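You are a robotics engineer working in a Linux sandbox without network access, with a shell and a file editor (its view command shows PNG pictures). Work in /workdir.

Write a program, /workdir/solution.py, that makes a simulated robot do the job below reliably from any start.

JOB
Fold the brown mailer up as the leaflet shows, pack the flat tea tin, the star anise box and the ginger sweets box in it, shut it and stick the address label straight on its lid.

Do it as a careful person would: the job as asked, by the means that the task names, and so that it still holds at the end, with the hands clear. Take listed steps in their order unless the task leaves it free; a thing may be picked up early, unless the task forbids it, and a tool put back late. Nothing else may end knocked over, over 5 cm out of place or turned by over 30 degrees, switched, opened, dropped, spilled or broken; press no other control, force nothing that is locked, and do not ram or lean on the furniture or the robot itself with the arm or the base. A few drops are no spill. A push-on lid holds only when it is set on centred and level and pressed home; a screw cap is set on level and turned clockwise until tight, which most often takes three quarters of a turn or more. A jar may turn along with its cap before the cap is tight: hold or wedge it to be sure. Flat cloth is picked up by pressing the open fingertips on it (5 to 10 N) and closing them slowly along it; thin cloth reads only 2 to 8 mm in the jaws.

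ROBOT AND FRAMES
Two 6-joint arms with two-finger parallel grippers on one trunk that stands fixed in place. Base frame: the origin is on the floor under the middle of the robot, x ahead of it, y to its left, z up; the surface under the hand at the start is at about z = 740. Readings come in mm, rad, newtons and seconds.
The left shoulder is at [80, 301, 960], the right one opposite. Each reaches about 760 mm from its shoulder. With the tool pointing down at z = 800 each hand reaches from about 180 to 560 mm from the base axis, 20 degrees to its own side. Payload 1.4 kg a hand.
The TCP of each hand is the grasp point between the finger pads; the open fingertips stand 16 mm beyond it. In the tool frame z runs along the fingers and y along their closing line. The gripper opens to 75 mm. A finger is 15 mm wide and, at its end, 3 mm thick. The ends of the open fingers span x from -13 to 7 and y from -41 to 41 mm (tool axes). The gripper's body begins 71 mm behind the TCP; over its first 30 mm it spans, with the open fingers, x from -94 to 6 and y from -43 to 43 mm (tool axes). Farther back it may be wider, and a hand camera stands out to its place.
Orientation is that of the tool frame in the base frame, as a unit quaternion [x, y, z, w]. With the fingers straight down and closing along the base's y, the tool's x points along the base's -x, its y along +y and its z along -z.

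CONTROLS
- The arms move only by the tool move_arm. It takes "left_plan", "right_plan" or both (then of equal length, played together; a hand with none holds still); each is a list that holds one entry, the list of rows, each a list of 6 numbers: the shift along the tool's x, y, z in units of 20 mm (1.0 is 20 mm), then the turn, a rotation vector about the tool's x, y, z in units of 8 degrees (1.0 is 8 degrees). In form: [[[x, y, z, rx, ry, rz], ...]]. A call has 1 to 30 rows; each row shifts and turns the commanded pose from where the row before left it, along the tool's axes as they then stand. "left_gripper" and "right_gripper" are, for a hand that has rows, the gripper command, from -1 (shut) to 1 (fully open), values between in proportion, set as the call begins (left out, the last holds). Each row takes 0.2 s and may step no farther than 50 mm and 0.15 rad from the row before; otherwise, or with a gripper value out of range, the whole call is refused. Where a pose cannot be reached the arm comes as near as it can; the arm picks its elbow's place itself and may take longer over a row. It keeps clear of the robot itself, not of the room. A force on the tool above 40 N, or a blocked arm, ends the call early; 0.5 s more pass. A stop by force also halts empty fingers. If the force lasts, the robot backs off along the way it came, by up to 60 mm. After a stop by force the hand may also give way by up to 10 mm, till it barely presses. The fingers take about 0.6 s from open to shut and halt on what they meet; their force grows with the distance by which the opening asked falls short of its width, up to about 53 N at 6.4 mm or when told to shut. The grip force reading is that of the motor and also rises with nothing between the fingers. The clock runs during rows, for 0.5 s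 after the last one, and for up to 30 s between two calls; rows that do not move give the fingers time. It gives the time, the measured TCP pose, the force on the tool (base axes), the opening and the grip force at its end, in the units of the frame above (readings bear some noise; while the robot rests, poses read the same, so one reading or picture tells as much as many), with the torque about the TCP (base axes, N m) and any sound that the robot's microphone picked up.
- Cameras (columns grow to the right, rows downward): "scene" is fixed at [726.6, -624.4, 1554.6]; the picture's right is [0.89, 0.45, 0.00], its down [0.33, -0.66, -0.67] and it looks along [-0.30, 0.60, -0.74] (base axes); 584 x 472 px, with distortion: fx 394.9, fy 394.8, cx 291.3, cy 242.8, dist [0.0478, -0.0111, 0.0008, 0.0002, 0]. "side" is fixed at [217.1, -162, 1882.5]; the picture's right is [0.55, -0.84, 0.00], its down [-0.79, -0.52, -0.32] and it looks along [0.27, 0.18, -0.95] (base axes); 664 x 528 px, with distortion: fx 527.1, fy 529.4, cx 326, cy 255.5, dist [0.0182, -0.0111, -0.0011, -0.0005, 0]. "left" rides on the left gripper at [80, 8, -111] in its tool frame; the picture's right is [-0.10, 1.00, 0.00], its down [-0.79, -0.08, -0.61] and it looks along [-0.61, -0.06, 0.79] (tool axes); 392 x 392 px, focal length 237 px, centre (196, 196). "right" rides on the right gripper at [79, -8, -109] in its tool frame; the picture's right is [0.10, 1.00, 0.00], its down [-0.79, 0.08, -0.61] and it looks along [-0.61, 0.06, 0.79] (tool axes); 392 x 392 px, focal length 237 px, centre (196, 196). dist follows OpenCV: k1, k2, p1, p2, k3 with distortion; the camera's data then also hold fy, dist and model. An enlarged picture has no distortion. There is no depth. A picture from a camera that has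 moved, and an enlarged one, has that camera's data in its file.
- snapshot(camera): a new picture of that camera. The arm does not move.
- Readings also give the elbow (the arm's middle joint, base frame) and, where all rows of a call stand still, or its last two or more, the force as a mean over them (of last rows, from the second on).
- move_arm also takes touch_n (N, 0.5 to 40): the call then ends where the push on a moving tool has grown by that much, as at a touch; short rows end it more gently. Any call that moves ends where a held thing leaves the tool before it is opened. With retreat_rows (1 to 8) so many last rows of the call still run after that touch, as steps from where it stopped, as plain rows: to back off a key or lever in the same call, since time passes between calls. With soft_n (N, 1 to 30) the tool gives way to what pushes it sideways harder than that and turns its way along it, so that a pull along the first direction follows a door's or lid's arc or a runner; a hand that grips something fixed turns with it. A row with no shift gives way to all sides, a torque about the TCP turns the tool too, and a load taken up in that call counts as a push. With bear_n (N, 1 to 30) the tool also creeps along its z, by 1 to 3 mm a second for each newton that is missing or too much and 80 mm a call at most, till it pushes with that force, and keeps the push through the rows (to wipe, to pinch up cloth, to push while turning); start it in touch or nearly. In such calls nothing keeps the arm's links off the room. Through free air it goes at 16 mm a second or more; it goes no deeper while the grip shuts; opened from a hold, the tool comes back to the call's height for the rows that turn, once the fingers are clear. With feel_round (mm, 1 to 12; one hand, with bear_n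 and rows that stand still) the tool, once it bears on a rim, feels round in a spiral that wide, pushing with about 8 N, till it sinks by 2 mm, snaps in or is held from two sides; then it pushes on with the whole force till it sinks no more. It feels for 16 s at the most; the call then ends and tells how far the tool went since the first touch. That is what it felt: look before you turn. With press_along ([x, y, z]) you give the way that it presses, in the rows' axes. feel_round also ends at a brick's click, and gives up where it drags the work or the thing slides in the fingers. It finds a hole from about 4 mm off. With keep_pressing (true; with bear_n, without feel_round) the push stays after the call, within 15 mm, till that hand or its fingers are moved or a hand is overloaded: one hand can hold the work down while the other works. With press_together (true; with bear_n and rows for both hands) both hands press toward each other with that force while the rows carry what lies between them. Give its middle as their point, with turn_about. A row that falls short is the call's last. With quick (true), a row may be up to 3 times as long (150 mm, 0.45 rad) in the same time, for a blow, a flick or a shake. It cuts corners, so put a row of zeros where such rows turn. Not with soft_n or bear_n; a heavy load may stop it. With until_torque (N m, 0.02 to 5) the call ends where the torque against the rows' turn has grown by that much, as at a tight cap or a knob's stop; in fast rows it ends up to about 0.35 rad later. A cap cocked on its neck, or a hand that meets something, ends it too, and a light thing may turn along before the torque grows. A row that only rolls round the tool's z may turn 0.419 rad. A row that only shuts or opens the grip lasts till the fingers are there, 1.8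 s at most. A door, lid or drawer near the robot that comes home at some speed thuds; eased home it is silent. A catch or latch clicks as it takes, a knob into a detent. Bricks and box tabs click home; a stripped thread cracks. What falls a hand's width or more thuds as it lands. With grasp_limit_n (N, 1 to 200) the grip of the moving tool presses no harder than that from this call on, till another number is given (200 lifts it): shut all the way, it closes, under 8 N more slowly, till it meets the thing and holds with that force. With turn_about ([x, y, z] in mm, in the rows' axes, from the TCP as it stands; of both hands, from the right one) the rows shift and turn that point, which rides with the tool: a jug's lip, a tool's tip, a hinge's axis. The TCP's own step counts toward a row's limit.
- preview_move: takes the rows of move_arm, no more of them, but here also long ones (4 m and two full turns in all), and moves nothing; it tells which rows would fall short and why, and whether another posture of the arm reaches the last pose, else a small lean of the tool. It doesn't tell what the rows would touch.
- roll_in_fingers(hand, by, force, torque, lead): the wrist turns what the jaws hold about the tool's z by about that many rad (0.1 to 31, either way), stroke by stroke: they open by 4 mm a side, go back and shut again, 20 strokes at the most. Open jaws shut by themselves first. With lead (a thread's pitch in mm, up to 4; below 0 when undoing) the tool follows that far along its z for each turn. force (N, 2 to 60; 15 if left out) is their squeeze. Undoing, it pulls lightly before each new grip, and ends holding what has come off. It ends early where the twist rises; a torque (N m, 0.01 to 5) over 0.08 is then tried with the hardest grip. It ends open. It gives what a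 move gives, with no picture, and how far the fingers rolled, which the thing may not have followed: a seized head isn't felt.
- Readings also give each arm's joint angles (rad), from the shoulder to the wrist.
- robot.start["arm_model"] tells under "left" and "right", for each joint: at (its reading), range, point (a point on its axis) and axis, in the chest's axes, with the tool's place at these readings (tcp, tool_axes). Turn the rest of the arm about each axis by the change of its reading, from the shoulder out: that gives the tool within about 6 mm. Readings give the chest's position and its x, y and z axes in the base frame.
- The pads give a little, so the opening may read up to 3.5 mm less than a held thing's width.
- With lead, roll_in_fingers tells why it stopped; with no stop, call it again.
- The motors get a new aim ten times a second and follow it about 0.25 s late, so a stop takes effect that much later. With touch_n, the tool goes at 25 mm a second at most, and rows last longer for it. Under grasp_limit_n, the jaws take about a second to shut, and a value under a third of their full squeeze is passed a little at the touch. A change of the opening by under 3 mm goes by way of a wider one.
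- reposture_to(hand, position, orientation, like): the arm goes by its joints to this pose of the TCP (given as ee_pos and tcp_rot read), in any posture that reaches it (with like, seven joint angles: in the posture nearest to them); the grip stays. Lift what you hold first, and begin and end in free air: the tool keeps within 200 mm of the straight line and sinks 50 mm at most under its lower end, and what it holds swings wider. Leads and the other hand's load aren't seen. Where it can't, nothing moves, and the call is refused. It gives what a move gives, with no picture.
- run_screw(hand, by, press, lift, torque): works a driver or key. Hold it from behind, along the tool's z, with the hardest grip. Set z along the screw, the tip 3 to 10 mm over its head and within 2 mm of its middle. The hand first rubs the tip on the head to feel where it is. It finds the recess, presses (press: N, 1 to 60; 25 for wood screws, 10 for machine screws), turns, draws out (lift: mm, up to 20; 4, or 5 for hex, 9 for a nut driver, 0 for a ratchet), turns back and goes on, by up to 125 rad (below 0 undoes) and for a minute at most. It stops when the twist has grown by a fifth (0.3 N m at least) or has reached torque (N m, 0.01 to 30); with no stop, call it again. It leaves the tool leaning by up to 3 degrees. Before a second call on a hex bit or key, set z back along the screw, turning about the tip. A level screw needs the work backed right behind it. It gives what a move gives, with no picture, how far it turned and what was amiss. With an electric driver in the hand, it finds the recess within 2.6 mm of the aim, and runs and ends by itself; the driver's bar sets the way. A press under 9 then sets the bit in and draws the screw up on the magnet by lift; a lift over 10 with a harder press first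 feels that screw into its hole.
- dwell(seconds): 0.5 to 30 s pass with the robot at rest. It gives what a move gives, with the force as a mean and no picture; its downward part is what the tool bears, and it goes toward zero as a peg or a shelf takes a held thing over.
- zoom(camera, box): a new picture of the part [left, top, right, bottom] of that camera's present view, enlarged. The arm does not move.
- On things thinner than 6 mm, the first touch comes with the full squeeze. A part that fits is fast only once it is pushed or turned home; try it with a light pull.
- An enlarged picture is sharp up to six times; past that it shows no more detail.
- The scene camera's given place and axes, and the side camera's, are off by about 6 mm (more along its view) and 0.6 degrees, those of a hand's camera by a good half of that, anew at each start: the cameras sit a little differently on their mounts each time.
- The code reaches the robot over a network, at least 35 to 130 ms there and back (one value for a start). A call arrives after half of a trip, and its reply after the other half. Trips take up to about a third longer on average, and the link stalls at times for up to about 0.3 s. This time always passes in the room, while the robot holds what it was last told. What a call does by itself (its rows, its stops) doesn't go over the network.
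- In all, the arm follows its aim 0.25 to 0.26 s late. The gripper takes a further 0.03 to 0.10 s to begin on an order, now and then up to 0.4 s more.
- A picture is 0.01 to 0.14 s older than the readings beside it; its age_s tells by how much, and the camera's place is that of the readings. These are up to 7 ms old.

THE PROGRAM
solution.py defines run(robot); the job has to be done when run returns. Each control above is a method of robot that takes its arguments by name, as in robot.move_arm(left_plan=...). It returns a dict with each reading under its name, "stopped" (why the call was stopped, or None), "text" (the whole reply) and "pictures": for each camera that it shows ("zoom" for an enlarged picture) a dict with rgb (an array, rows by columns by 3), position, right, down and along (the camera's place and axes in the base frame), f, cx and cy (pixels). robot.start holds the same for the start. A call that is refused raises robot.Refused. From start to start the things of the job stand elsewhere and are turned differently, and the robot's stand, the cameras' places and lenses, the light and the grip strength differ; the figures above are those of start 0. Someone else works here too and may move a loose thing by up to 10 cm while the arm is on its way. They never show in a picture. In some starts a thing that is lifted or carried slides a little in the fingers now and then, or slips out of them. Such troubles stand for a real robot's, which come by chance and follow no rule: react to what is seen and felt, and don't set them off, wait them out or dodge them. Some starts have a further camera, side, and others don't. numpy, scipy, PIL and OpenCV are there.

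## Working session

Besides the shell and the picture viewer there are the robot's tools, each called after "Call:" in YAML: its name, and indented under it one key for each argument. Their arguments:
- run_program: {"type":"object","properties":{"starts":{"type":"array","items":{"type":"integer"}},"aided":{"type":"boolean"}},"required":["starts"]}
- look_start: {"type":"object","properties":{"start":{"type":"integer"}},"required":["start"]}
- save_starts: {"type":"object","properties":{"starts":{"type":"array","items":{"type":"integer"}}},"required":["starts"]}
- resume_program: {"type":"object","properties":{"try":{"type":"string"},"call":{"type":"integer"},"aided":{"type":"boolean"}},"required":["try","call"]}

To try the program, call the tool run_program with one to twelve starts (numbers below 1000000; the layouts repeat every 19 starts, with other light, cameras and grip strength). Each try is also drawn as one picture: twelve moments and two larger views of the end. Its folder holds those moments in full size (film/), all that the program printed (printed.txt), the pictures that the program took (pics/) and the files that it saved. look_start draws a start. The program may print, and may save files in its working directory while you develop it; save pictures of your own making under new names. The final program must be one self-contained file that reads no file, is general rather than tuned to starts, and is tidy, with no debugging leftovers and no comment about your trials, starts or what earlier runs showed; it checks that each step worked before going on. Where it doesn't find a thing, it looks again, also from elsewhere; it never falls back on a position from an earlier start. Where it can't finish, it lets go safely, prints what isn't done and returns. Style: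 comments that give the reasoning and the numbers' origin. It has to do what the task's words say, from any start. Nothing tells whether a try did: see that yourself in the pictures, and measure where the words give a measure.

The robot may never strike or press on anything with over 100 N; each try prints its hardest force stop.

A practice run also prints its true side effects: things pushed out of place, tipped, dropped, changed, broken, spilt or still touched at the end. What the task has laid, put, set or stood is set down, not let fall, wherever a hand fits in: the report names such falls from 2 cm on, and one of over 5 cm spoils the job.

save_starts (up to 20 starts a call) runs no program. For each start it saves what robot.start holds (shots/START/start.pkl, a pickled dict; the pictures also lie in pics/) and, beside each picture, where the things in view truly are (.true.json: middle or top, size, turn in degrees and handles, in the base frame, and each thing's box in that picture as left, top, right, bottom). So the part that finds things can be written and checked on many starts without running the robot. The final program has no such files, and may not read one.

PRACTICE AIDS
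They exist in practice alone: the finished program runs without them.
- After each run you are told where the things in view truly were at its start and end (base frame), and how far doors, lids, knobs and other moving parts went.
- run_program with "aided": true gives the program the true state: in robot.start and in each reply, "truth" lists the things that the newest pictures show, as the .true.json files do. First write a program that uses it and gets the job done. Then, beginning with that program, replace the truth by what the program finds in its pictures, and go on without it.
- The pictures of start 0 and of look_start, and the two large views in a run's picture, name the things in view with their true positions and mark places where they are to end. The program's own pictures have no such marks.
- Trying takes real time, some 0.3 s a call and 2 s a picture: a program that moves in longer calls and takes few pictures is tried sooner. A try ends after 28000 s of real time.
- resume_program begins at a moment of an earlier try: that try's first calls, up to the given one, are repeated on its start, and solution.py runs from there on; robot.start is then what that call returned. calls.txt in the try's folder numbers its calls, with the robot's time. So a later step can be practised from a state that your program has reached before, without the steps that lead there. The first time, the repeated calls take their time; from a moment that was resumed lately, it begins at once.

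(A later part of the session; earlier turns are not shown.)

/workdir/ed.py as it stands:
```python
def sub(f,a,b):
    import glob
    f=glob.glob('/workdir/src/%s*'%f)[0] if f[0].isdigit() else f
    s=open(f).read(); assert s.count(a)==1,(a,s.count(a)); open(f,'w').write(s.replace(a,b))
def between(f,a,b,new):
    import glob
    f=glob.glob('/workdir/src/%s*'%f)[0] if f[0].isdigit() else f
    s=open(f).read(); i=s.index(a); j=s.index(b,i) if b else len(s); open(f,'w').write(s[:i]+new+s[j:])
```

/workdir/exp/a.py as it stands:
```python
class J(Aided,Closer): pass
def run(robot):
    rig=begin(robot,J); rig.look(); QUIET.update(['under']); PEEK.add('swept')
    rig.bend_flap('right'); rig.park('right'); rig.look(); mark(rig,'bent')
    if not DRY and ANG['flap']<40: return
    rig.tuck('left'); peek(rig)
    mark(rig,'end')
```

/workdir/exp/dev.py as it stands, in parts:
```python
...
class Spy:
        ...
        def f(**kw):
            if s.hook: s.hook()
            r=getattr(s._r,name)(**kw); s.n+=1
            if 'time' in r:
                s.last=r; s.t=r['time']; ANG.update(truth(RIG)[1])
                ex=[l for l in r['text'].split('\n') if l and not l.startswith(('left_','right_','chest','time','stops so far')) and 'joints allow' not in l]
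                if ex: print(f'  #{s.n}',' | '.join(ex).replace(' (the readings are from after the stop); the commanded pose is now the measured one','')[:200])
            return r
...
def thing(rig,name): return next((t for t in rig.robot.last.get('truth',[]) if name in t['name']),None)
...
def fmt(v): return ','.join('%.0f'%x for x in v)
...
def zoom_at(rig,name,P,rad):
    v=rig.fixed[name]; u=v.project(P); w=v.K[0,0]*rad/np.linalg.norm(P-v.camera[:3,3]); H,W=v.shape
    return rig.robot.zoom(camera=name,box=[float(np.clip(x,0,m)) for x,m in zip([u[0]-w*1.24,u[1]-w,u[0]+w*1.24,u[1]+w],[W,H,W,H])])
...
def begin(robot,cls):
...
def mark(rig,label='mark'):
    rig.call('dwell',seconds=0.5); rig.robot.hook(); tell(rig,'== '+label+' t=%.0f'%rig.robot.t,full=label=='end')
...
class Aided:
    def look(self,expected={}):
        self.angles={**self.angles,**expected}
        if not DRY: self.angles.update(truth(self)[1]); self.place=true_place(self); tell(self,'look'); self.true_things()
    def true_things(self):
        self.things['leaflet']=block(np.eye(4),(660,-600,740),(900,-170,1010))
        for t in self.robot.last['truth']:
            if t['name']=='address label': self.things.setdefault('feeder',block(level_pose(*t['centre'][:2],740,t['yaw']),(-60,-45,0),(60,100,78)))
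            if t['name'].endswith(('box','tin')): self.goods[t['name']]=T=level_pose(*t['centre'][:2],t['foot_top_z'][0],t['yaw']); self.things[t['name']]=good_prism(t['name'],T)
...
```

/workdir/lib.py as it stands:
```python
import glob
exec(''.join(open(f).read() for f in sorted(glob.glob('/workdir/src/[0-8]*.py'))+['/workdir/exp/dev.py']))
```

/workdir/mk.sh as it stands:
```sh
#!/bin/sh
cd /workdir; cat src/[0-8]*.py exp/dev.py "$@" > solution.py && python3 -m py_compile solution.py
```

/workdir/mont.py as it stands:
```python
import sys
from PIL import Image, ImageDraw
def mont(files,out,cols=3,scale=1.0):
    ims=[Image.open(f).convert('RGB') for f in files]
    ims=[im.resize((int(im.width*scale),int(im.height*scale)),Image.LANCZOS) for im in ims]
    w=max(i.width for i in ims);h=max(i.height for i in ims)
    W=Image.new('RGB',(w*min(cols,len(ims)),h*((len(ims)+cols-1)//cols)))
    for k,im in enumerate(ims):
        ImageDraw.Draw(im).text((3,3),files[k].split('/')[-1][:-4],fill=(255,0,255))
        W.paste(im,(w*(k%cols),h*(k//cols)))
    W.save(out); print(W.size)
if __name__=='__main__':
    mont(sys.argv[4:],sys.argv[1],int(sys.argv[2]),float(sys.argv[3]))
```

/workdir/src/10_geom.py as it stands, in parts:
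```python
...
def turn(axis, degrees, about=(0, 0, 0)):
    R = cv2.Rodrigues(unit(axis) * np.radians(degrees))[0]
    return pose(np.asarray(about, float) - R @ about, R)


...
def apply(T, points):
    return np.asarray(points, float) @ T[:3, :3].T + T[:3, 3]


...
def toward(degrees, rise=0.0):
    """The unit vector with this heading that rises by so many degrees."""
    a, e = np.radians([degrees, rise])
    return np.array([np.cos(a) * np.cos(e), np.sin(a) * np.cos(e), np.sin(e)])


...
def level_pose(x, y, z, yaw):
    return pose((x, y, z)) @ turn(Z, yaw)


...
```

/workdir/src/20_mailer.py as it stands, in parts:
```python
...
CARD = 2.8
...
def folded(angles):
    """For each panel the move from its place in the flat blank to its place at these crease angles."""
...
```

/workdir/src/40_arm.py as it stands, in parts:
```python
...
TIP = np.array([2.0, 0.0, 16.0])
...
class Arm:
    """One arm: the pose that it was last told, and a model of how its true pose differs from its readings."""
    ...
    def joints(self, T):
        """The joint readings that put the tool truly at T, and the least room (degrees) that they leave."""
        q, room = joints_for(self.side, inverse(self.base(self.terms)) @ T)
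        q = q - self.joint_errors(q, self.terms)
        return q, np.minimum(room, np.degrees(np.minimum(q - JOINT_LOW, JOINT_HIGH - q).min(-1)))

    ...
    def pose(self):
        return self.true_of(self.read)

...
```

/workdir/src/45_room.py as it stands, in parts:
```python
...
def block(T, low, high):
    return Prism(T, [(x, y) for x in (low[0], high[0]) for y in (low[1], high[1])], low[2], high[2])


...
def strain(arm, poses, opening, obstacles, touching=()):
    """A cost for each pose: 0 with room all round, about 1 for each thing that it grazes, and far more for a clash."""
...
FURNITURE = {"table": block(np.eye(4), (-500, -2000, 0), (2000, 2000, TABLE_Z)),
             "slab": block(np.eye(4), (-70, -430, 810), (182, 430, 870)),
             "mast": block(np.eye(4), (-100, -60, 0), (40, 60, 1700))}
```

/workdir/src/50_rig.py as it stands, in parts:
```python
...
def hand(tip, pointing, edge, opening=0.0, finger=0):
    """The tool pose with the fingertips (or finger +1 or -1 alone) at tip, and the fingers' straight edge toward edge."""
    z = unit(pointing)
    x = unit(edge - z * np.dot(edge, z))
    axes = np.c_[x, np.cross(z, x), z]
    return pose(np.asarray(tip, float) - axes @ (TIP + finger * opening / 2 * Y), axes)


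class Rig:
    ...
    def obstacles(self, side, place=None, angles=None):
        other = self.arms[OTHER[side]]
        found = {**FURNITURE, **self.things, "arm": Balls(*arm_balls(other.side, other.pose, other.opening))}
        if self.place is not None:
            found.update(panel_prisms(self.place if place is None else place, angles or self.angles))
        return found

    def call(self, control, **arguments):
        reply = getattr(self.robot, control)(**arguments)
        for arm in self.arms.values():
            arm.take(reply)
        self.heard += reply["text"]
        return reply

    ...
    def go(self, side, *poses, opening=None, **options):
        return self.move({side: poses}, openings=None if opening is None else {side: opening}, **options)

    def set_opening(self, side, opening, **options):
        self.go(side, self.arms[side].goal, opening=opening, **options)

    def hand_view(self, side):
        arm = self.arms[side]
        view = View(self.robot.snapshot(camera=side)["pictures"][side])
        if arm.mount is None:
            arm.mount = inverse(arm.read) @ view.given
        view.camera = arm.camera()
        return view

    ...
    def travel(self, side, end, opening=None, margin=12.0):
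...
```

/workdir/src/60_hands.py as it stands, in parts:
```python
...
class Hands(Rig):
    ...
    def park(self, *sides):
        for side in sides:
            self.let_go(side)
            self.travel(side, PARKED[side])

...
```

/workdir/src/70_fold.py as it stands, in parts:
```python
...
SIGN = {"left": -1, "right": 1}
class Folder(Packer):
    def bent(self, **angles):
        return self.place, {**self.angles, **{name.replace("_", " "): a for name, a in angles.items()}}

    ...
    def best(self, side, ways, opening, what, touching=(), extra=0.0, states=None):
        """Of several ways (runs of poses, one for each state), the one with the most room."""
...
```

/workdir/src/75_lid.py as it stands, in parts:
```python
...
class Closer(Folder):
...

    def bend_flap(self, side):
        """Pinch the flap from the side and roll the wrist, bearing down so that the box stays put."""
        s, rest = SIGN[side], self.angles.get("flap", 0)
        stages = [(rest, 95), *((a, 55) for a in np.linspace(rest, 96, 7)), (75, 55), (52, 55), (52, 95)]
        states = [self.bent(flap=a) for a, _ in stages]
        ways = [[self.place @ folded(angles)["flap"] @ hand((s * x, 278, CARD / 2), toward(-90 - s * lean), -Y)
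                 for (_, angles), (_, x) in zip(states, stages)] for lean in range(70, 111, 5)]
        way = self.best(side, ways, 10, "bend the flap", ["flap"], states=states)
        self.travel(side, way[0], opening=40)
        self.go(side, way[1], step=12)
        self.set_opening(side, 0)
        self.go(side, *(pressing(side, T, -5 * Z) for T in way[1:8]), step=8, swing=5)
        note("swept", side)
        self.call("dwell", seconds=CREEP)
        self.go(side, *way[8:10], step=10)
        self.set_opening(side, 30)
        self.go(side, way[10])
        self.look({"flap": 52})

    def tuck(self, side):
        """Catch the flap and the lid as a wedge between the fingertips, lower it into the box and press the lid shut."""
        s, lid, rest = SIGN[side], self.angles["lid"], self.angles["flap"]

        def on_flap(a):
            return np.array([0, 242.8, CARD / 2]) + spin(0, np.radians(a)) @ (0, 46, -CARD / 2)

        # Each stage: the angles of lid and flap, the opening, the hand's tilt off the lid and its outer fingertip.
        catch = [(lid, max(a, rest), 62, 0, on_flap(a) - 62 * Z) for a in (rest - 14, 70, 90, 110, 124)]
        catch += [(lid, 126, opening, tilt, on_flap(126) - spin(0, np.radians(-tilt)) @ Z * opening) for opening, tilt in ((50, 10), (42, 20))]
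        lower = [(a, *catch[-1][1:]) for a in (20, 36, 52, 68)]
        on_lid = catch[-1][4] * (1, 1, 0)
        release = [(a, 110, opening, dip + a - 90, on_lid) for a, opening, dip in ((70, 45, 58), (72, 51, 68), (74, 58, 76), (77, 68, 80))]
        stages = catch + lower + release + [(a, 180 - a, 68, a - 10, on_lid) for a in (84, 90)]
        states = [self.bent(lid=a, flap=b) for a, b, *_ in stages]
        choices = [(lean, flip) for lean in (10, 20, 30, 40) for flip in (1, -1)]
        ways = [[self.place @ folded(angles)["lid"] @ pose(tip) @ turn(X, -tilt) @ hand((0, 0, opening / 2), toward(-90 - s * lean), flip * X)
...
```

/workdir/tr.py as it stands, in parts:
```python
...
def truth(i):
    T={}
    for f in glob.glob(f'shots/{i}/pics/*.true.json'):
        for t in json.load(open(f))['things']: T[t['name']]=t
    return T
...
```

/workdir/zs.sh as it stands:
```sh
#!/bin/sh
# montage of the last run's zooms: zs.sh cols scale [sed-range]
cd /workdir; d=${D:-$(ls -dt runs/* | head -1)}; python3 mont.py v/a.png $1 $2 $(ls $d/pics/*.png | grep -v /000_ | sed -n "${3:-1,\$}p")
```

```bash
cd /workdir && cat > exp/t.py <<'E'
class J(Aided,Closer): pass
def run(robot):
    rig=begin(robot,J); rig.true_things(); arm=rig.arms['right']; print(np.degrees(arm.terms[:6]))
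    for lean in(50,60,70,80,90,95,100):
        o=[]
        for a,x in[(0,95),(0,55),(70,55),(80,55),(90,55),(100,55)]:
            st=rig.bent(flap=a); T=rig.place@folded(st[1])['flap']@hand((x,278,1.4),toward(-90-lean),-Y)
            q,r=arm.joints(T); o.append('%.0f(%.0f,%.0f) %.0f'%(r,*np.degrees(q[[3,5]]),strain(arm,T[None],10,rig.obstacles('right',*st),['flap'])[0]))
        print(lean,' | '.join(o))
E
./mk.sh exp/t.py && python3 dry.py 41:5 379 2>&1 | tail -19
```

```text
[-1.   0.9  0.2  0.8  3.6  0.2]
50 43(44,56) 0 | 45(42,50) 0 | 25(-63,77) 0 | 7(-81,84) 1 | -9(-97,91) 10000 | -23(-111,98) 10000
60 34(31,53) 0 | 37(26,47) 0 | 21(-67,78) 0 | 5(-83,84) 9 | -9(-97,91) 10000 | -20(-108,97) 10000
70 25(14,47) 0 | 28(7,39) 0 | 17(-71,77) 0 | 4(-84,84) 14 | -7(-95,91) 10000 | -16(-104,97) 10000
80 17(-14,32) 0 | 21(-21,25) 0 | 13(-75,76) 0 | 4(-84,83) 14 | -3(-91,91) 10000 | -10(-98,98) 10000
90 12(-63,0) 0 | 18(-60,1) 0 | 7(-81,71) 1 | 4(-84,81) 17 | 1(-87,91) 48 | -1(-89,101) 10000
95 -1(-89,-19) 10000 | 7(-81,-14) 2 | 2(-86,66) 43 | 3(-85,78) 31 | 4(-84,91) 19 | 6(-82,104) 19
100 -22(-110,-36) 10000 | -11(-99,-27) 10000 | -9(-97,55) 10000 | -2(-90,73) 10000 | 7(-81,91) 3 | 8(-71,110) 14
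dry ok: 0 calls, 0 s, cpu 0
```

```bash
cd /workdir && python3 - <<'E'
from ed import *
between('75','    def bend_flap','        self.travel(side, way[0], opening=40)','''    def bend_flap(self, side):
        """Pinch the flap and turn it forward as far as the wrist goes, bearing down so that the box stays put."""
        s, rest = SIGN[side], self.angles.get("flap", 0)
        stages = [(rest, 42), *((a, 0) for a in np.linspace(rest, 76, 7)), (60, 0), (42, 0), (42, 42)]
        states = [self.bent(flap=a) for a, _ in stages]
        ways = [[self.place @ folded(angles)["flap"] @ hand((s * 35, 282, CARD / 2), toward(-90 - s * lean), flip * X) @ pose(-back * Z)
                 for (_, angles), (_, back) in zip(states, stages)] for lean in range(25, 61, 7) for flip in (1, -1)]
        way = self.best(side, ways, 10, "bend the flap", ["flap"], states=states)
''')
sub('75','self.look({"flap": 52})','self.look({"flap": 40})')
sub('75','(0, 46, -CARD / 2)','(0, np.interp(a, (90, 126), (51, 47)), -CARD / 2)')
sub('75','(rest - 14, 70, 90, 110, 124)','(rest - 14, 60, 85, 107, 124)')
E
./mk.sh exp/a.py && python3 dry.py 41:5 379 2>&1 | tail -19
```

```text
    89/51/174 74/48/155 63/43/139 54/36/125 49/27/115 45/18/105 43/8/97 46/21/108 52/33/122
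    -81/60/-174 -98/59/166 -113/56/149 -87/60/180 -61/56/-150 -44/47/-129 -34/36/-114 -44/47/-129 -54/54/-141 -64/57/-154 -70/59/-161
dry ok: 34 calls, 69 s, cpu 1
```

Call:
resume_program:
  try: "041_start5"
  call: 379
  aided: true

```text
start 5: the program ran to its end; ended at 1074 s after 40 calls; force stops 0; side effects: none; picture: runs/043_start5/film.png
truly, at the start (base frame, mm): brown mailer middle [351.0, 77.0, 741.0], turned -101.0 degrees; flat tea tin middle [357.0, 367.0, 748.0], turned 117.0 degrees; brown mailer inside top [355.0, 76.0, 743.0], turned -101.0 degrees; star anise box middle [500.0, 462.0, 748.0], turned 99.0 degrees; ginger sweets box middle [573.0, 297.0, 748.0], turned -51.0 degrees; address label middle [387.0, -320.0, 815.0], turned -79.0 degrees; brown mailer right front ear middle [238.0, -20.0, 741.0], turned to -0.0 degrees (shut 90.0, open 0.0); brown mailer left inner wall middle [390.0, 276.0, 741.0], turned to 0.0 degrees (shut 90.0, open 0.0); brown mailer right outer wall middle [327.0, -49.0, 741.0], turned to -0.0 degrees (shut 90.0, open 0.0); brown mailer right wall top middle [319.0, -86.0, 741.0], turned to 0.0 degrees (shut 90.0, open 0.0); brown mailer left wall top middle [383.0, 239.0, 741.0], turned to 0.0 degrees (shut 90.0, open 0.0); brown mailer front wall middle [259.0, 94.0, 741.0], turned to 0.0 degrees (shut 90.0, open 0.0); brown mailer right inner wall middle [312.0, -123.0, 741.0], turned to 0.0 degrees (shut 90.0, open 0.0); brown mailer left outer wall middle [375.0, 202.0, 741.0], turned to -0.0 degrees (shut 90.0, open 0.0); brown mailer left front ear middle [283.0, 208.0, 741.0], turned to -0.0 degrees (shut 90.0, open 0.0); brown mailer right back ear middle [419.0, -55.0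, 741.0], turned to 0.0 degrees (shut 90.0, open 0.0)
truly, at the end (base frame, mm): brown mailer middle [405.0, 105.0, 741.0], turned -86.0 degrees; flat tea tin middle [402.0, 107.0, 767.0], turned 93.0 degrees; brown mailer inside top [409.0, 105.0, 743.0], turned -86.0 degrees; star anise box middle [403.0, 137.0, 751.0], turned 91.0 degrees; ginger sweets box middle [407.0, 77.0, 751.0], turned -90.0 degrees; address label middle [387.0, -320.0, 815.0], turned -79.0 degrees; brown mailer lid middle [405.0, 105.0, 808.0], turned to 91.2 degrees (shut 90.0, open 0.0); brown mailer front wall middle [346.0, 100.0, 776.0], turned to 89.2 degrees (shut 90.0, open 0.0); brown mailer tuck flap middle [349.0, 100.0, 775.0], turned to 88.4 degrees (shut 90.0, open 0.0); brown mailer left wall top middle [398.0, 194.0, 811.0], turned to 80.2 degrees (shut 90.0, open 0.0); brown mailer right wall top middle [412.0, 15.0, 811.0], turned to 80.5 degrees (shut 90.0, open 0.0); brown mailer left lid wing middle [400.0, 187.0, 782.0], turned to 89.2 degrees (shut 90.0, open 0.0); brown mailer left inner wall middle [399.0, 191.0, 778.0], turned to 99.1 degrees (shut 90.0, open 0.0); brown mailer right lid wing middle [412.0, 22.0, 782.0], turned to 89.2 degrees (shut 90.0, open 0.0); brown mailer left outer wall middle [398.0, 198.0, 776.0], turned to 89.7 degrees (shut 90.0, open 0.0); brown mailer right inner wall middle [411.0, 18.0, 778.0], turned to 98.8 degrees (shut 90.0, open 0.0)
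truly, parts that move: brown mailer right front ear turns from 90 (shut) to 0 (open) degrees: -0 at the start, -0 to -0 on the way, -0 at the end; brown mailer left inner wall turns from 90 (shut) to 0 (open) degrees: 0 at the start, 0 to 99.2 on the way, 99.1 at the end; brown mailer right outer wall turns from 90 (shut) to 0 (open) degrees: -0 at the start, -0 to 89.7 on the way, 89.7 at the end; brown mailer right wall top turns from 90 (shut) to 0 (open) degrees: 0 at the start, 0 to 80.5 on the way, 80.5 at the end; brown mailer left wall top turns from 90 (shut) to 0 (open) degrees: 0 at the start, 0 to 80.2 on the way, 80.2 at the end; brown mailer front wall turns from 90 (shut) to 0 (open) degrees: 0 at the start, 0 to 90 on the way, 89.2 at the end; brown mailer right inner wall turns from 90 (shut) to 0 (open) degrees: 0 at the start, 0 to 99 on the way, 98.8 at the end; brown mailer left outer wall turns from 90 (shut) to 0 (open) degrees: -0 at the start, -0 to 89.7 on the way, 89.7 at the end
#379 look: box 401,101,741 y-86
    89/51/174 74/48/155 63/43/139 54/36/125 49/27/115 45/18/105 43/8/97 46/21/108 52/33/122
#384 swept: box 403,102,744 y-86 tilt2 flap=73 lid=8 |r tip 36,14,192 err -3,3,19 F 1,-1,6 op 2.0
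#388 look: box 405,104,741 y-86 flap=41 lid=5
#389 look:
#390 == bent t=1034:
    -79/60/-171 -96/60/169 -111/57/151 -87/60/179 -61/56/-151 -44/47/-129 -34/36/-114 -44/47/-129 -54/54/-141 -64/57/-154 -70/59/-161
#392 lid: flap=47 lid=13 |l tip -2,36,206 err 1,3,0 F 2,4,2 op 61.6
#393 lid: flap=74 lid=16 |l tip -2,26,186 err 1,-2,1 F -0,1,5 op 61.7
#394 lid: flap=100 lid=18 |l tip -3,26,168 err 0,-6,2 F 0,-1,6 op 61.7
#396 swept: flap=120 lid=8 |l tip -3,33,155 err 0,-7,1 F -1,-5,2 op 61.7
#397 lid: box 411,104,741 y-86 flap=122 |l tip -2,34,151 err 1,-4,1 F -2,-7,0 op 50.0
#399 swept: box 409,104,741 y-86 flap=129 lid=9 |l tip -1,34,147 err 1,-1,1 F -0,-4,2 op 41.9
#400 lid: box 408,104,741 y-86 back=91 lid=23 |l tip -0,11,137 err 5,8,3 F 3,5,3 op 42.0
#402 swept: box 407,104,741 y-86 Lwing=88 lid=39 Rwing=88 |l tip -1,-6,121 err 5,9,4 F 2,5,2 op 42.0
#403 lid: box 406,105,741 y-86 lid=54 |l tip -1,-19,103 err 4,8,7 F 1,3,-1 op 42.1
#405 swept: flap=127 lid=70 |l tip -1,-26,80 err 3,6,8 F -1,-2,6 op 42.1
#406 lid: box 406,104,741 y-86 flap=116 lid=71 |l tip -2,-30,82 err 3,9,6 F 0,1,-0 op 45.6
#408 swept: flap=104 |l tip -1,-34,85 err 3,10,7 F -1,-3,2 op 50.8
#409 lid: box 406,105,741 y-86 lid=72 |l tip -1,-38,86 err 3,10,6 F -1,-2,0 op 58.0
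#411 swept: box 405,104,741 y-86 flap=102 lid=75 |l tip -2,-42,84 err 3,11,6 F -1,-2,2 op 68.0
#412 lid: flap=97 Lwing=89 lid=82 Rwing=89 |l tip -1,-44,75 err 3,9,5 F -1,-1,5 op 67.9
#413 lid: flap=92 lid=88 |l tip -1,-44,68 err 3,8,6 F -1,-2,4 op 67.9
#414 lid: flap=88 lid=91 |l tip -2,-46,65 err 6,11,6 F 1,3,3 op 68.0
#415 lid: |l tip -3,-47,64 err 12,18,10 F 1,2,7 op 68.0
#417 look: box 405,105,741 y-86
#419 == end t=1074: box 405,105,741 y-86 back=91 flap=88 front=89 LBear=90 LFear=90 Lliner=99 Lrim=80 Lwall=90 Lwing=89 lid=91 RBear=90 RFear=90 Rliner=99 Rrim=80 Rwall=90 Rwing=89
```

```bash
cd /workdir && ./zs.sh 4 0.6
```

```text
(1400, 570)
```

View /workdir/v/a.png

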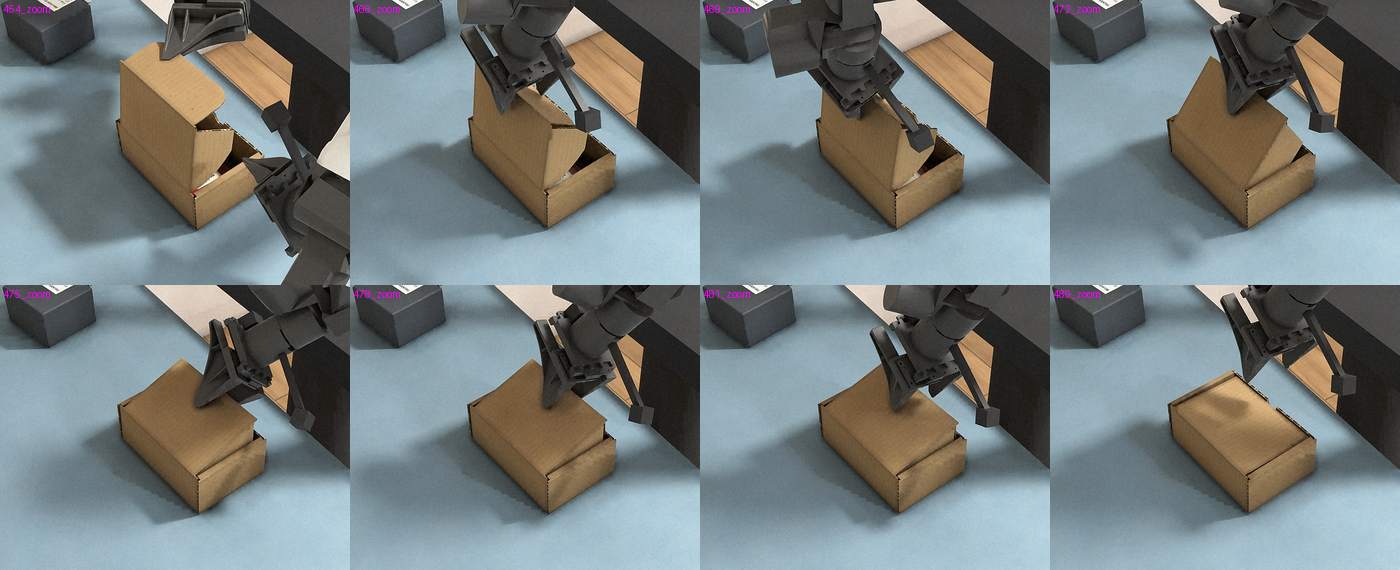

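```bash
cd /workdir && cat tr.py | head -20; python3 - <<'E'
import json,glob
d=json.load(open(glob.glob('/workdir/shots/5/pics/*scene*.true.json')[0]))
print(d.keys() if isinstance(d,dict) else '')
for k,v in d.items():
    if isinstance(v,list):
        for t in v:
            if 'mailer ' not in t['name'] or 'inside' in t['name']: print(t)
    else: print(k,v)
E
ls shots; ls runs/00[1-5]*/pics | head -60
```

```text
import json,glob,pickle,numpy as np
def truth(i):
    T={}
    for f in glob.glob(f'shots/{i}/pics/*.true.json'):
        for t in json.load(open(f))['things']: T[t['name']]=t
    return T
if __name__=='__main__':
  for i in range(19):
    T=truth(i)
    s=pickle.load(open(f'shots/{i}/start.pkl','rb'))
    print(i,' | '.join(f"{n[:6]} {T[n]['centre']} {T[n]['size']} {T[n]['yaw']}" for n in ['brown mailer','flat tea tin','star anise box','ginger sweets box','address label'] if n in T).replace('.0',''))
    print('    ',s['left_ee_pos'],s['right_ee_pos'],s['chest position'],s['chest axes'][0],len(T))
  for n,t in truth(15).items(): print(t)
dict_keys(['time_s', 'things'])
time_s 0.0
{'name': 'brown mailer', 'centre': [351.0, 77.0, 741.0], 'size': [186.0, 118.0, 3.0], 'yaw': -101.0, 'tilt': 0, 'foot_top_z': [740.0, 743.0], 'box': [261, 230, 341, 297]}
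{'name': 'flat tea tin', 'centre': [357.0, 367.0, 748.0], 'size': [52.0, 85.0, 17.0], 'yaw': 117.0, 'tilt': 0, 'foot_top_z': [740.0, 757.0], 'box': [363, 326, 404, 373]}
{'name': 'brown mailer inside', 'top': [355.0, 76.0, 743.0], 'size': [142.0, 91.0], 'yaw': -101.0}
{'name': 'star anise box', 'centre': [500.0, 462.0, 748.0], 'size': [46.0, 75.0, 16.0], 'yaw': 99.0, 'tilt': 0, 'foot_top_z': [740.0, 756.0], 'box': [334, 404, 385, 457]}
{'name': 'ginger sweets box', 'centre': [573.0, 297.0, 748.0], 'size': [48.0, 80.0, 16.0], 'yaw': -51.0, 'tilt': 0, 'foot_top_z': [740.0, 756.0], 'box': [250, 355, 289, 404]}
{'name': 'address label', 'centre': [387.0, -320.0, 815.0], 'size': [60.0, 90.0, 0.0], 'yaw': -79.0, 'tilt': 0, 'foot_top_z': [814.0, 816.0], 'box': [184, 151, 224, 173]}
0
1
10
11
12
13
14
15
16
17
18
2
3
4
5
6
7
8
9
runs/002_start11/pics:
000_left.json
000_left.png
000_right.json
000_right.png
000_scene.json
000_scene.png
000_side.json
000_side.png
001_zoom.json
001_zoom.png
002_zoom.json
002_zoom.png
003_zoom.json
003_zoom.png
004_zoom.json
004_zoom.png
005_zoom.json
005_zoom.png
006_zoom.json
006_zoom.png
007_zoom.json
007_zoom.png
008_zoom.json
008_zoom.png
009_zoom.json
009_zoom.png

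runs/003_start14/pics:
000_left.json
000_left.png
000_right.json
000_right.png
000_scene.json
000_scene.png
000_side.json
000_side.png

runs/004_start5/pics:
000_left.json
000_left.png
000_right.json
000_right.png
000_scene.json
000_scene.png
000_side.json
000_side.png
004_zoom.json
004_zoom.png
005_zoom.json
005_zoom.png
006_zoom.json
006_zoom.png
007_zoom.json
007_zoom.png
008_zoom.json
008_zoom.png
011_zoom.json
011_zoom.png
013_zoom.json
```

```bash
cd /workdir && python3 mont.py v/a.png 5 0.45 runs/002_start11/pics/00[1-9]_zoom.png; ls runs/001*/pics 2>/dev/null | grep png | head -20; ls pics | head
```

```text
(1310, 426)
```

View /workdir/v/a.png

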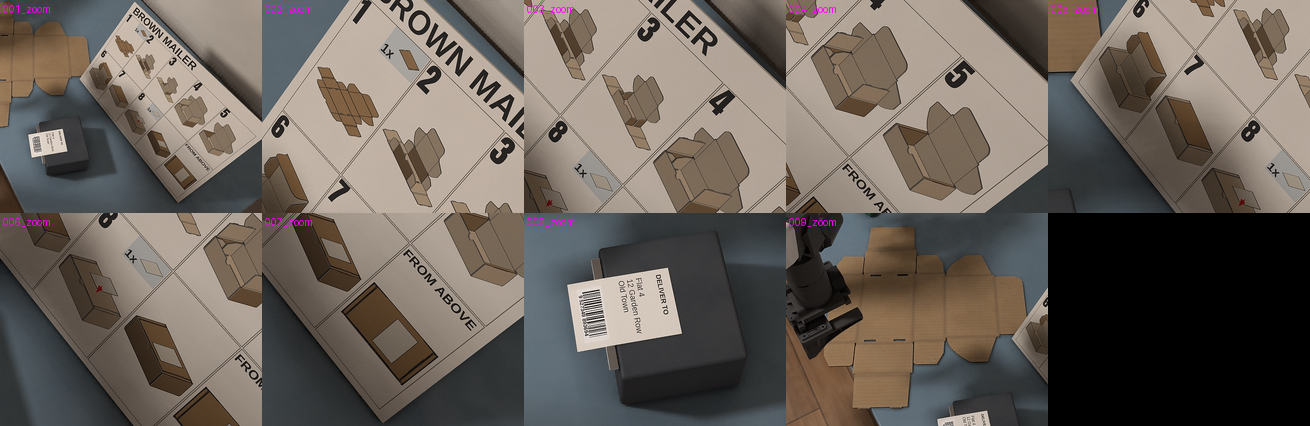

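```bash
cd /workdir && cat > /tmp/s.py <<'E'
exec(open('lib.py').read())
from PIL import Image
ims=[]
for i in range(19):
    s=pickle.load(open(f'shots/{i}/start.pkl','rb'))
    p=s['pictures']['scene']; print(i,list(s['pictures']),np.round(p['position']),p['rgb'].shape,round(p['f']), np.round(s['pictures']['side']['position']) if 'side' in s['pictures'] else '')
    im=cv2.resize(np.array(p['rgb'],np.uint8),(340,272),interpolation=cv2.INTER_AREA); cv2.putText(im,str(i),(5,20),0,.7,(255,0,255),2); ims.append(im)
ims.append(0*im)
Image.fromarray(np.vstack([np.hstack(ims[k:k+5]) for k in range(0,20,5)])).save('v/a.png')
E
python3 /tmp/s.py
```

```text
0 ['scene', 'right', 'left', 'side'] [ 727. -624. 1555.] (472, 584, 3) 395 [ 217. -162. 1882.]
1 ['scene', 'right', 'left', 'side'] [-518. -661. 1614.] (472, 584, 3) 587 [ 332. 1269. 1227.]
2 ['scene', 'right', 'left', 'side'] [ 811. -580. 1640.] (472, 584, 3) 394 [-144.  952. 1095.]
3 ['scene', 'right', 'left', 'side'] [ 773.  705. 1440.] (472, 584, 3) 414 [-594.  697. 1441.]
4 ['scene', 'right', 'left', 'side'] [ 422.  780. 1638.] (472, 584, 3) 399 [ 166. -673. 1562.]
5 ['scene', 'right', 'left', 'side'] [ 794.  686. 1528.] (472, 584, 3) 467 [  62.  -14. 1902.]
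6 ['scene', 'right', 'left', 'side'] [   2. -829. 1421.] (472, 584, 3) 605 [ 267.  804. 1251.]
7 ['scene', 'right', 'left', 'side'] [ 130. -712. 1456.] (472, 584, 3) 528 [  44. 1255. 1236.]
8 ['scene', 'right', 'left', 'side'] [ 229.  551. 1713.] (472, 584, 3) 467 [ -67. 1611. 1245.]
9 ['scene', 'right', 'left', 'side'] [  93. -777. 1590.] (472, 584, 3) 458 [ 150.  958. 1148.]
10 ['scene', 'right', 'left', 'side'] [  27.   10. 1488.] (472, 584, 3) 264 [ -38.  761. 1275.]
11 ['scene', 'right', 'left', 'side'] [ 280. -544. 1687.] (472, 584, 3) 482 [ 847.  912. 1085.]
12 ['scene', 'right', 'left', 'side'] [ 721.  837. 1574.] (472, 584, 3) 454 [  36.   54. 1906.]
13 ['scene', 'right', 'left', 'side'] [ 367. 1195. 1660.] (472, 584, 3) 621 [  32.  975. 1124.]
14 ['scene', 'right', 'left', 'side'] [ 118. -744. 1545.] (472, 584, 3) 564 [ 492. 1057. 1107.]
15 ['scene', 'right', 'left', 'side'] [ 614.  802. 1450.] (472, 584, 3) 475 [-278. 1494. 1335.]
16 ['scene', 'right', 'left', 'side'] [ 265. -892. 1723.] (472, 584, 3) 458 [ 710.  757. 1278.]
17 ['scene', 'right', 'left', 'side'] [ 740. 1427. 1804.] (472, 584, 3) 641 [-401. -606. 1298.]
18 ['scene', 'right', 'left', 'side'] [ 217. -627. 1547.] (472, 584, 3) 624 [  43. 1045. 1279.]
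```

View /workdir/v/a.png

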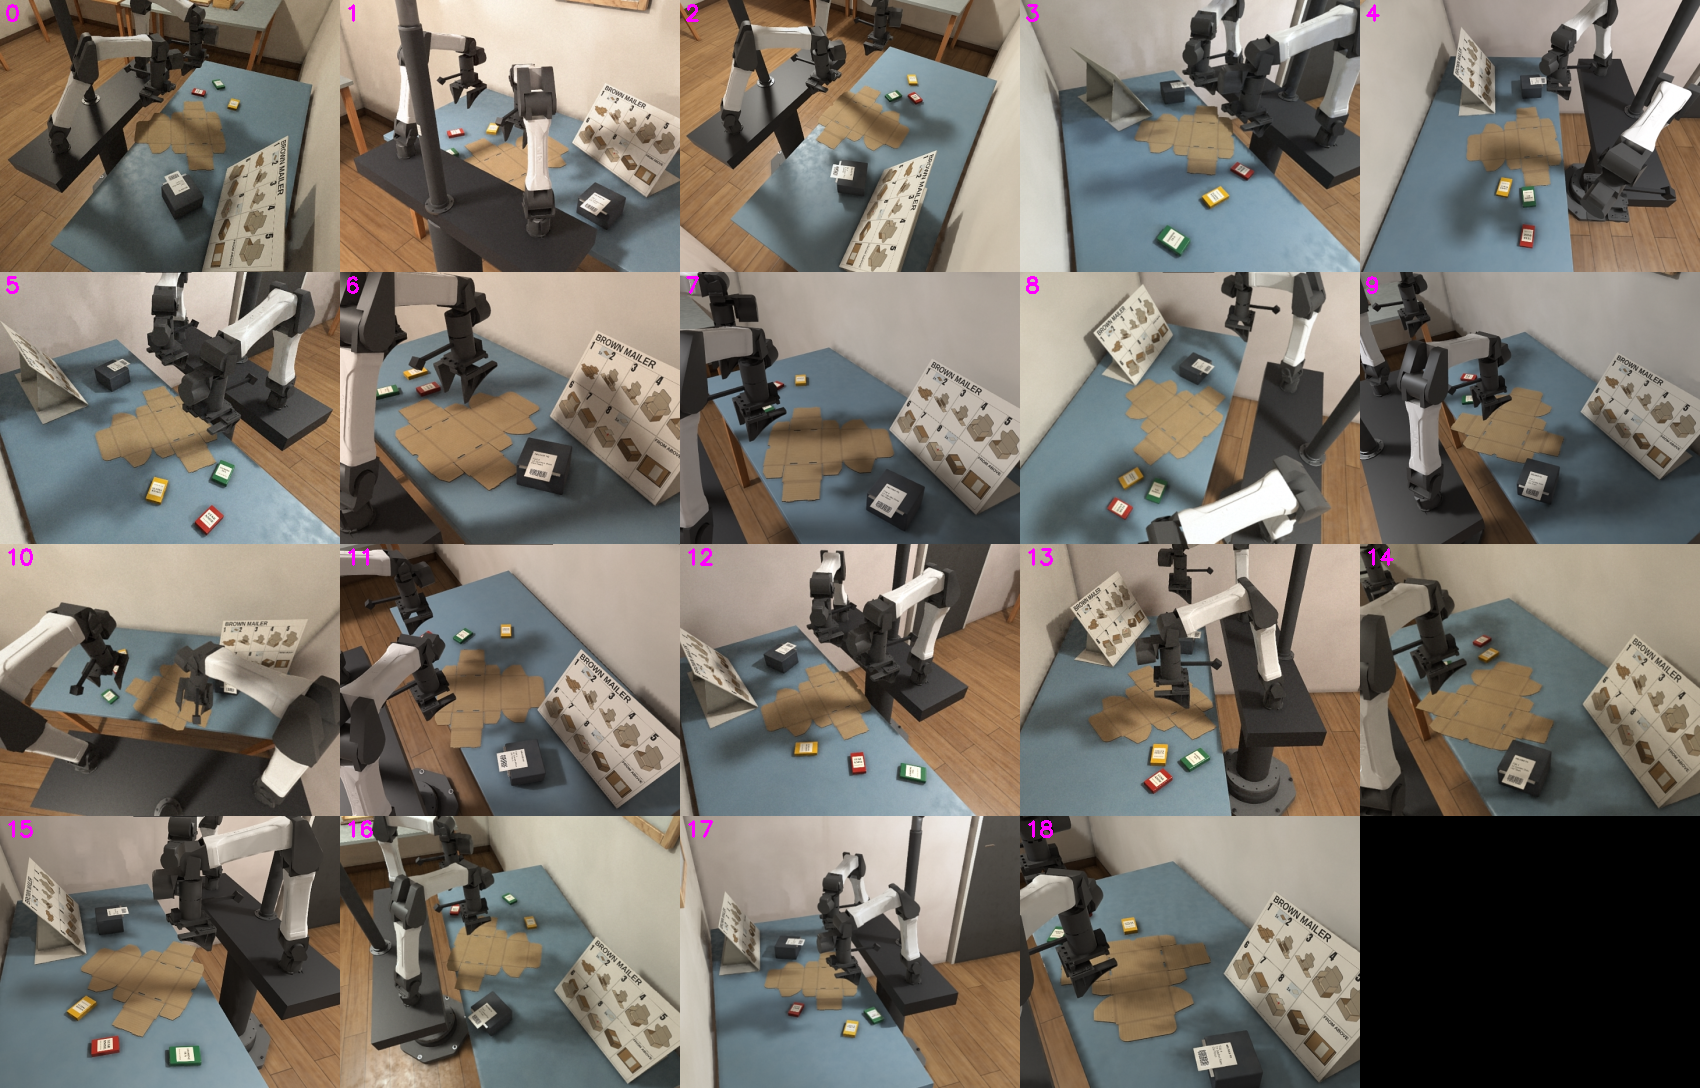

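```bash
cd /workdir && cat > /tmp/s.py <<'E'
exec(open('lib.py').read())
from PIL import Image
ims=[]
for i,(u,v) in {1:(660,172),6:(650,468),7:(983,465),9:(1670,455),11:(640,778),14:(1668,770),16:(621,1040),18:(1320,1040),8:(1157,338),13:(1140,613)}.items():
    p=pickle.load(open(f'shots/{i}/start.pkl','rb'))['pictures']['scene']
    im=cv2.getRectSubPix(np.array(p['rgb'],np.uint8),(90,90),(u%340*584/340,v%272*472/272))
    im=cv2.resize(im,(270,270),interpolation=cv2.INTER_CUBIC); cv2.putText(im,str(i),(5,20),0,.7,(255,0,255),2); ims.append(im)
Image.fromarray(np.vstack([np.hstack(ims[k:k+5]) for k in range(0,10,5)])).save('v/a.png')
E
python3 /tmp/s.py
```

```text
(no output)
```

View /workdir/v/a.png

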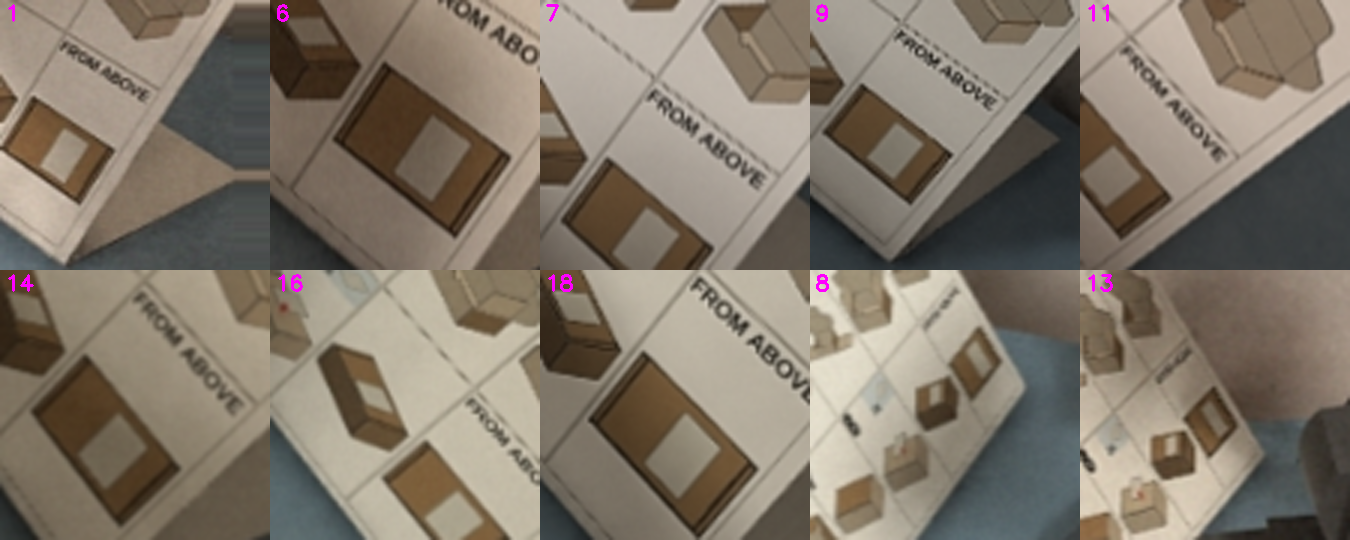

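```bash
cd /workdir && cat > /tmp/s.py <<'E'
exec(open('lib.py').read())
import tr
for i in range(19):
    s=pickle.load(open(f'shots/{i}/start.pkl','rb')); t=tr.truth(i)['address label']; arm=Arm('right',s)
    L=level_pose(*t['centre'],t['yaw']); o={**FURNITURE,'feeder':block(L,(-55,-20,-75),(55,93,-1))}
    out=[]
    for tau in(25,35,45,55):
        C=[(psi,f) for psi in range(-70,71,10) for f in(1,-1)]
        G=np.array([L@pose((0,-32,0))@turn(X,-tau)@hand((0,0,0),toward(90+psi),f*X) for psi,f in C])
        c=np.maximum(strain(arm,G,20,o,['feeder']),strain(arm,pose(-22*L[:3,1])@G,20,o,['feeder']))+[abs(p)/100 for p,_ in C]; k=c.argmin(); out.append('%d:%s %.1f'%(tau,C[k],c[k]))
    print(i,t['centre'][:2],t['yaw'],*out,sep=' | ')
E
python3 /tmp/s.py; python3 mont.py v/a.png 1 1 runs/002_start11/pics/008_zoom.png
```

```text
0 | [527.0, -213.0] | -126.0 | 25:(0, 1) 0.0 | 35:(0, 1) 0.0 | 45:(0, 1) 0.0 | 55:(0, 1) 0.0
1 | [298.0, -366.0] | -94.0 | 25:(60, -1) 35.1 | 35:(60, -1) 8.6 | 45:(-60, 1) 4.7 | 55:(-50, 1) 6.7
2 | [559.0, -215.0] | -67.0 | 25:(0, -1) 0.0 | 35:(0, -1) 0.0 | 45:(0, -1) 0.0 | 55:(0, -1) 0.0
3 | [328.0, -390.0] | -99.0 | 25:(60, -1) 25.5 | 35:(-50, 1) 2.3 | 45:(-40, 1) 0.7 | 55:(-40, 1) 0.5
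4 | [394.0, -282.0] | -84.0 | 25:(50, -1) 1.0 | 35:(30, -1) 0.3 | 45:(20, -1) 0.3 | 55:(10, -1) 0.2
5 | [387.0, -320.0] | -79.0 | 25:(50, -1) 0.9 | 35:(20, -1) 0.3 | 45:(10, -1) 0.1 | 55:(0, -1) 0.0
6 | [457.0, -408.0] | -60.0 | 25:(0, -1) 0.0 | 35:(0, -1) 0.0 | 45:(0, -1) 0.0 | 55:(0, -1) 0.0
7 | [506.0, -357.0] | -69.0 | 25:(0, -1) 0.0 | 35:(0, -1) 0.0 | 45:(0, -1) 0.0 | 55:(0, -1) 0.0
8 | [445.0, -363.0] | -108.0 | 25:(-20, 1) 0.2 | 35:(-10, 1) 0.2 | 45:(0, 1) 0.0 | 55:(0, 1) 0.0
9 | [355.0, -408.0] | -52.0 | 25:(20, -1) 0.8 | 35:(20, -1) 0.3 | 45:(10, -1) 0.1 | 55:(0, -1) 0.0
10 | [501.0, -246.0] | -93.0 | 25:(-10, 1) 0.1 | 35:(0, 1) 0.0 | 45:(0, 1) 0.0 | 55:(0, 1) 0.0
11 | [452.0, -264.0] | -110.0 | 25:(0, 1) 0.0 | 35:(0, 1) 0.0 | 45:(0, 1) 0.0 | 55:(0, 1) 0.0
12 | [409.0, -266.0] | -65.0 | 25:(10, -1) 0.2 | 35:(10, -1) 0.1 | 45:(0, -1) 0.0 | 55:(0, -1) 0.0
13 | [313.0, -247.0] | -99.0 | 25:(-50, 1) 63.5 | 35:(-50, 1) 6.0 | 45:(-50, 1) 1.2 | 55:(-40, 1) 0.7
14 | [379.0, -316.0] | -55.0 | 25:(30, -1) 0.4 | 35:(20, -1) 0.2 | 45:(0, -1) 0.0 | 55:(0, -1) 0.0
15 | [513.0, -286.0] | -93.0 | 25:(-10, 1) 0.1 | 35:(0, 1) 0.0 | 45:(0, 1) 0.0 | 55:(0, 1) 0.0
16 | [294.0, -424.0] | -66.0 | 25:(20, -1) 0.7 | 35:(20, -1) 0.3 | 45:(10, -1) 0.1 | 55:(0, -1) 0.0
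17 | [456.0, -252.0] | -115.0 | 25:(0, 1) 0.0 | 35:(0, 1) 0.0 | 45:(0, 1) 0.0 | 55:(0, 1) 0.0
18 | [504.0, -234.0] | -108.0 | 25:(0, 1) 0.0 | 35:(0, 1) 0.0 | 45:(0, 1) 0.0 | 55:(0, 1) 0.0
(584, 475)
```

View /workdir/v/a.png

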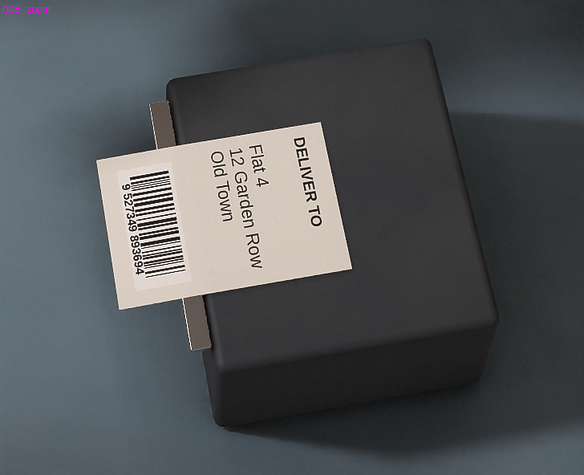

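```bash
cd /workdir && cat > exp/a.py <<'E'
class J(Aided,Closer): pass
def lab(rig,s,pic=True):
    t=thing(rig,'address label'); a=rig.arms['right']
    print('#%d'%rig.robot.n,s,t and [t[k] for k in('centre','yaw','tilt','foot_top_z')],'tip',fmt(apply(a.pose,TIP)),'F',fmt(a.force),a.opening)
    if pic: zoom_at(rig,'scene',apply(a.pose,TIP)+(25,0,-10),85)
def run(robot):
    rig=begin(robot,J); rig.look(); side='right'; arm=rig.arms[side]
    rig.park('left')
    t=thing(rig,'address label'); L=level_pose(*t['centre'],t['yaw']); rig.things['feeder']=block(L,(-55,-20,-75),(55,93,-1))
    tau=40
    G=pose((0,-33,0))@turn(X,-tau)@hand((0,0,0),toward(90+15),-X); rig.G=G
    rig.travel(side,L@pose((0,-25,0))@G,opening=22,margin=25)
    rig.go(side,L@G,step=8); lab(rig,'at')
    rig.set_opening(side,0); lab(rig,'shut')
    for d in (10,25,45,70):
        rig.go(side,L@pose((0,d*d/250,d))@G,step=6); lab(rig,'up')
    rig.call('dwell',seconds=2); lab(rig,'wait'); zoom_at(rig,'side',apply(arm.pose,TIP)+(25,0,-10),100); rig.hand_view(side)
    mark(rig,'end')
E
./mk.sh exp/a.py
```

```text
(no output)
```

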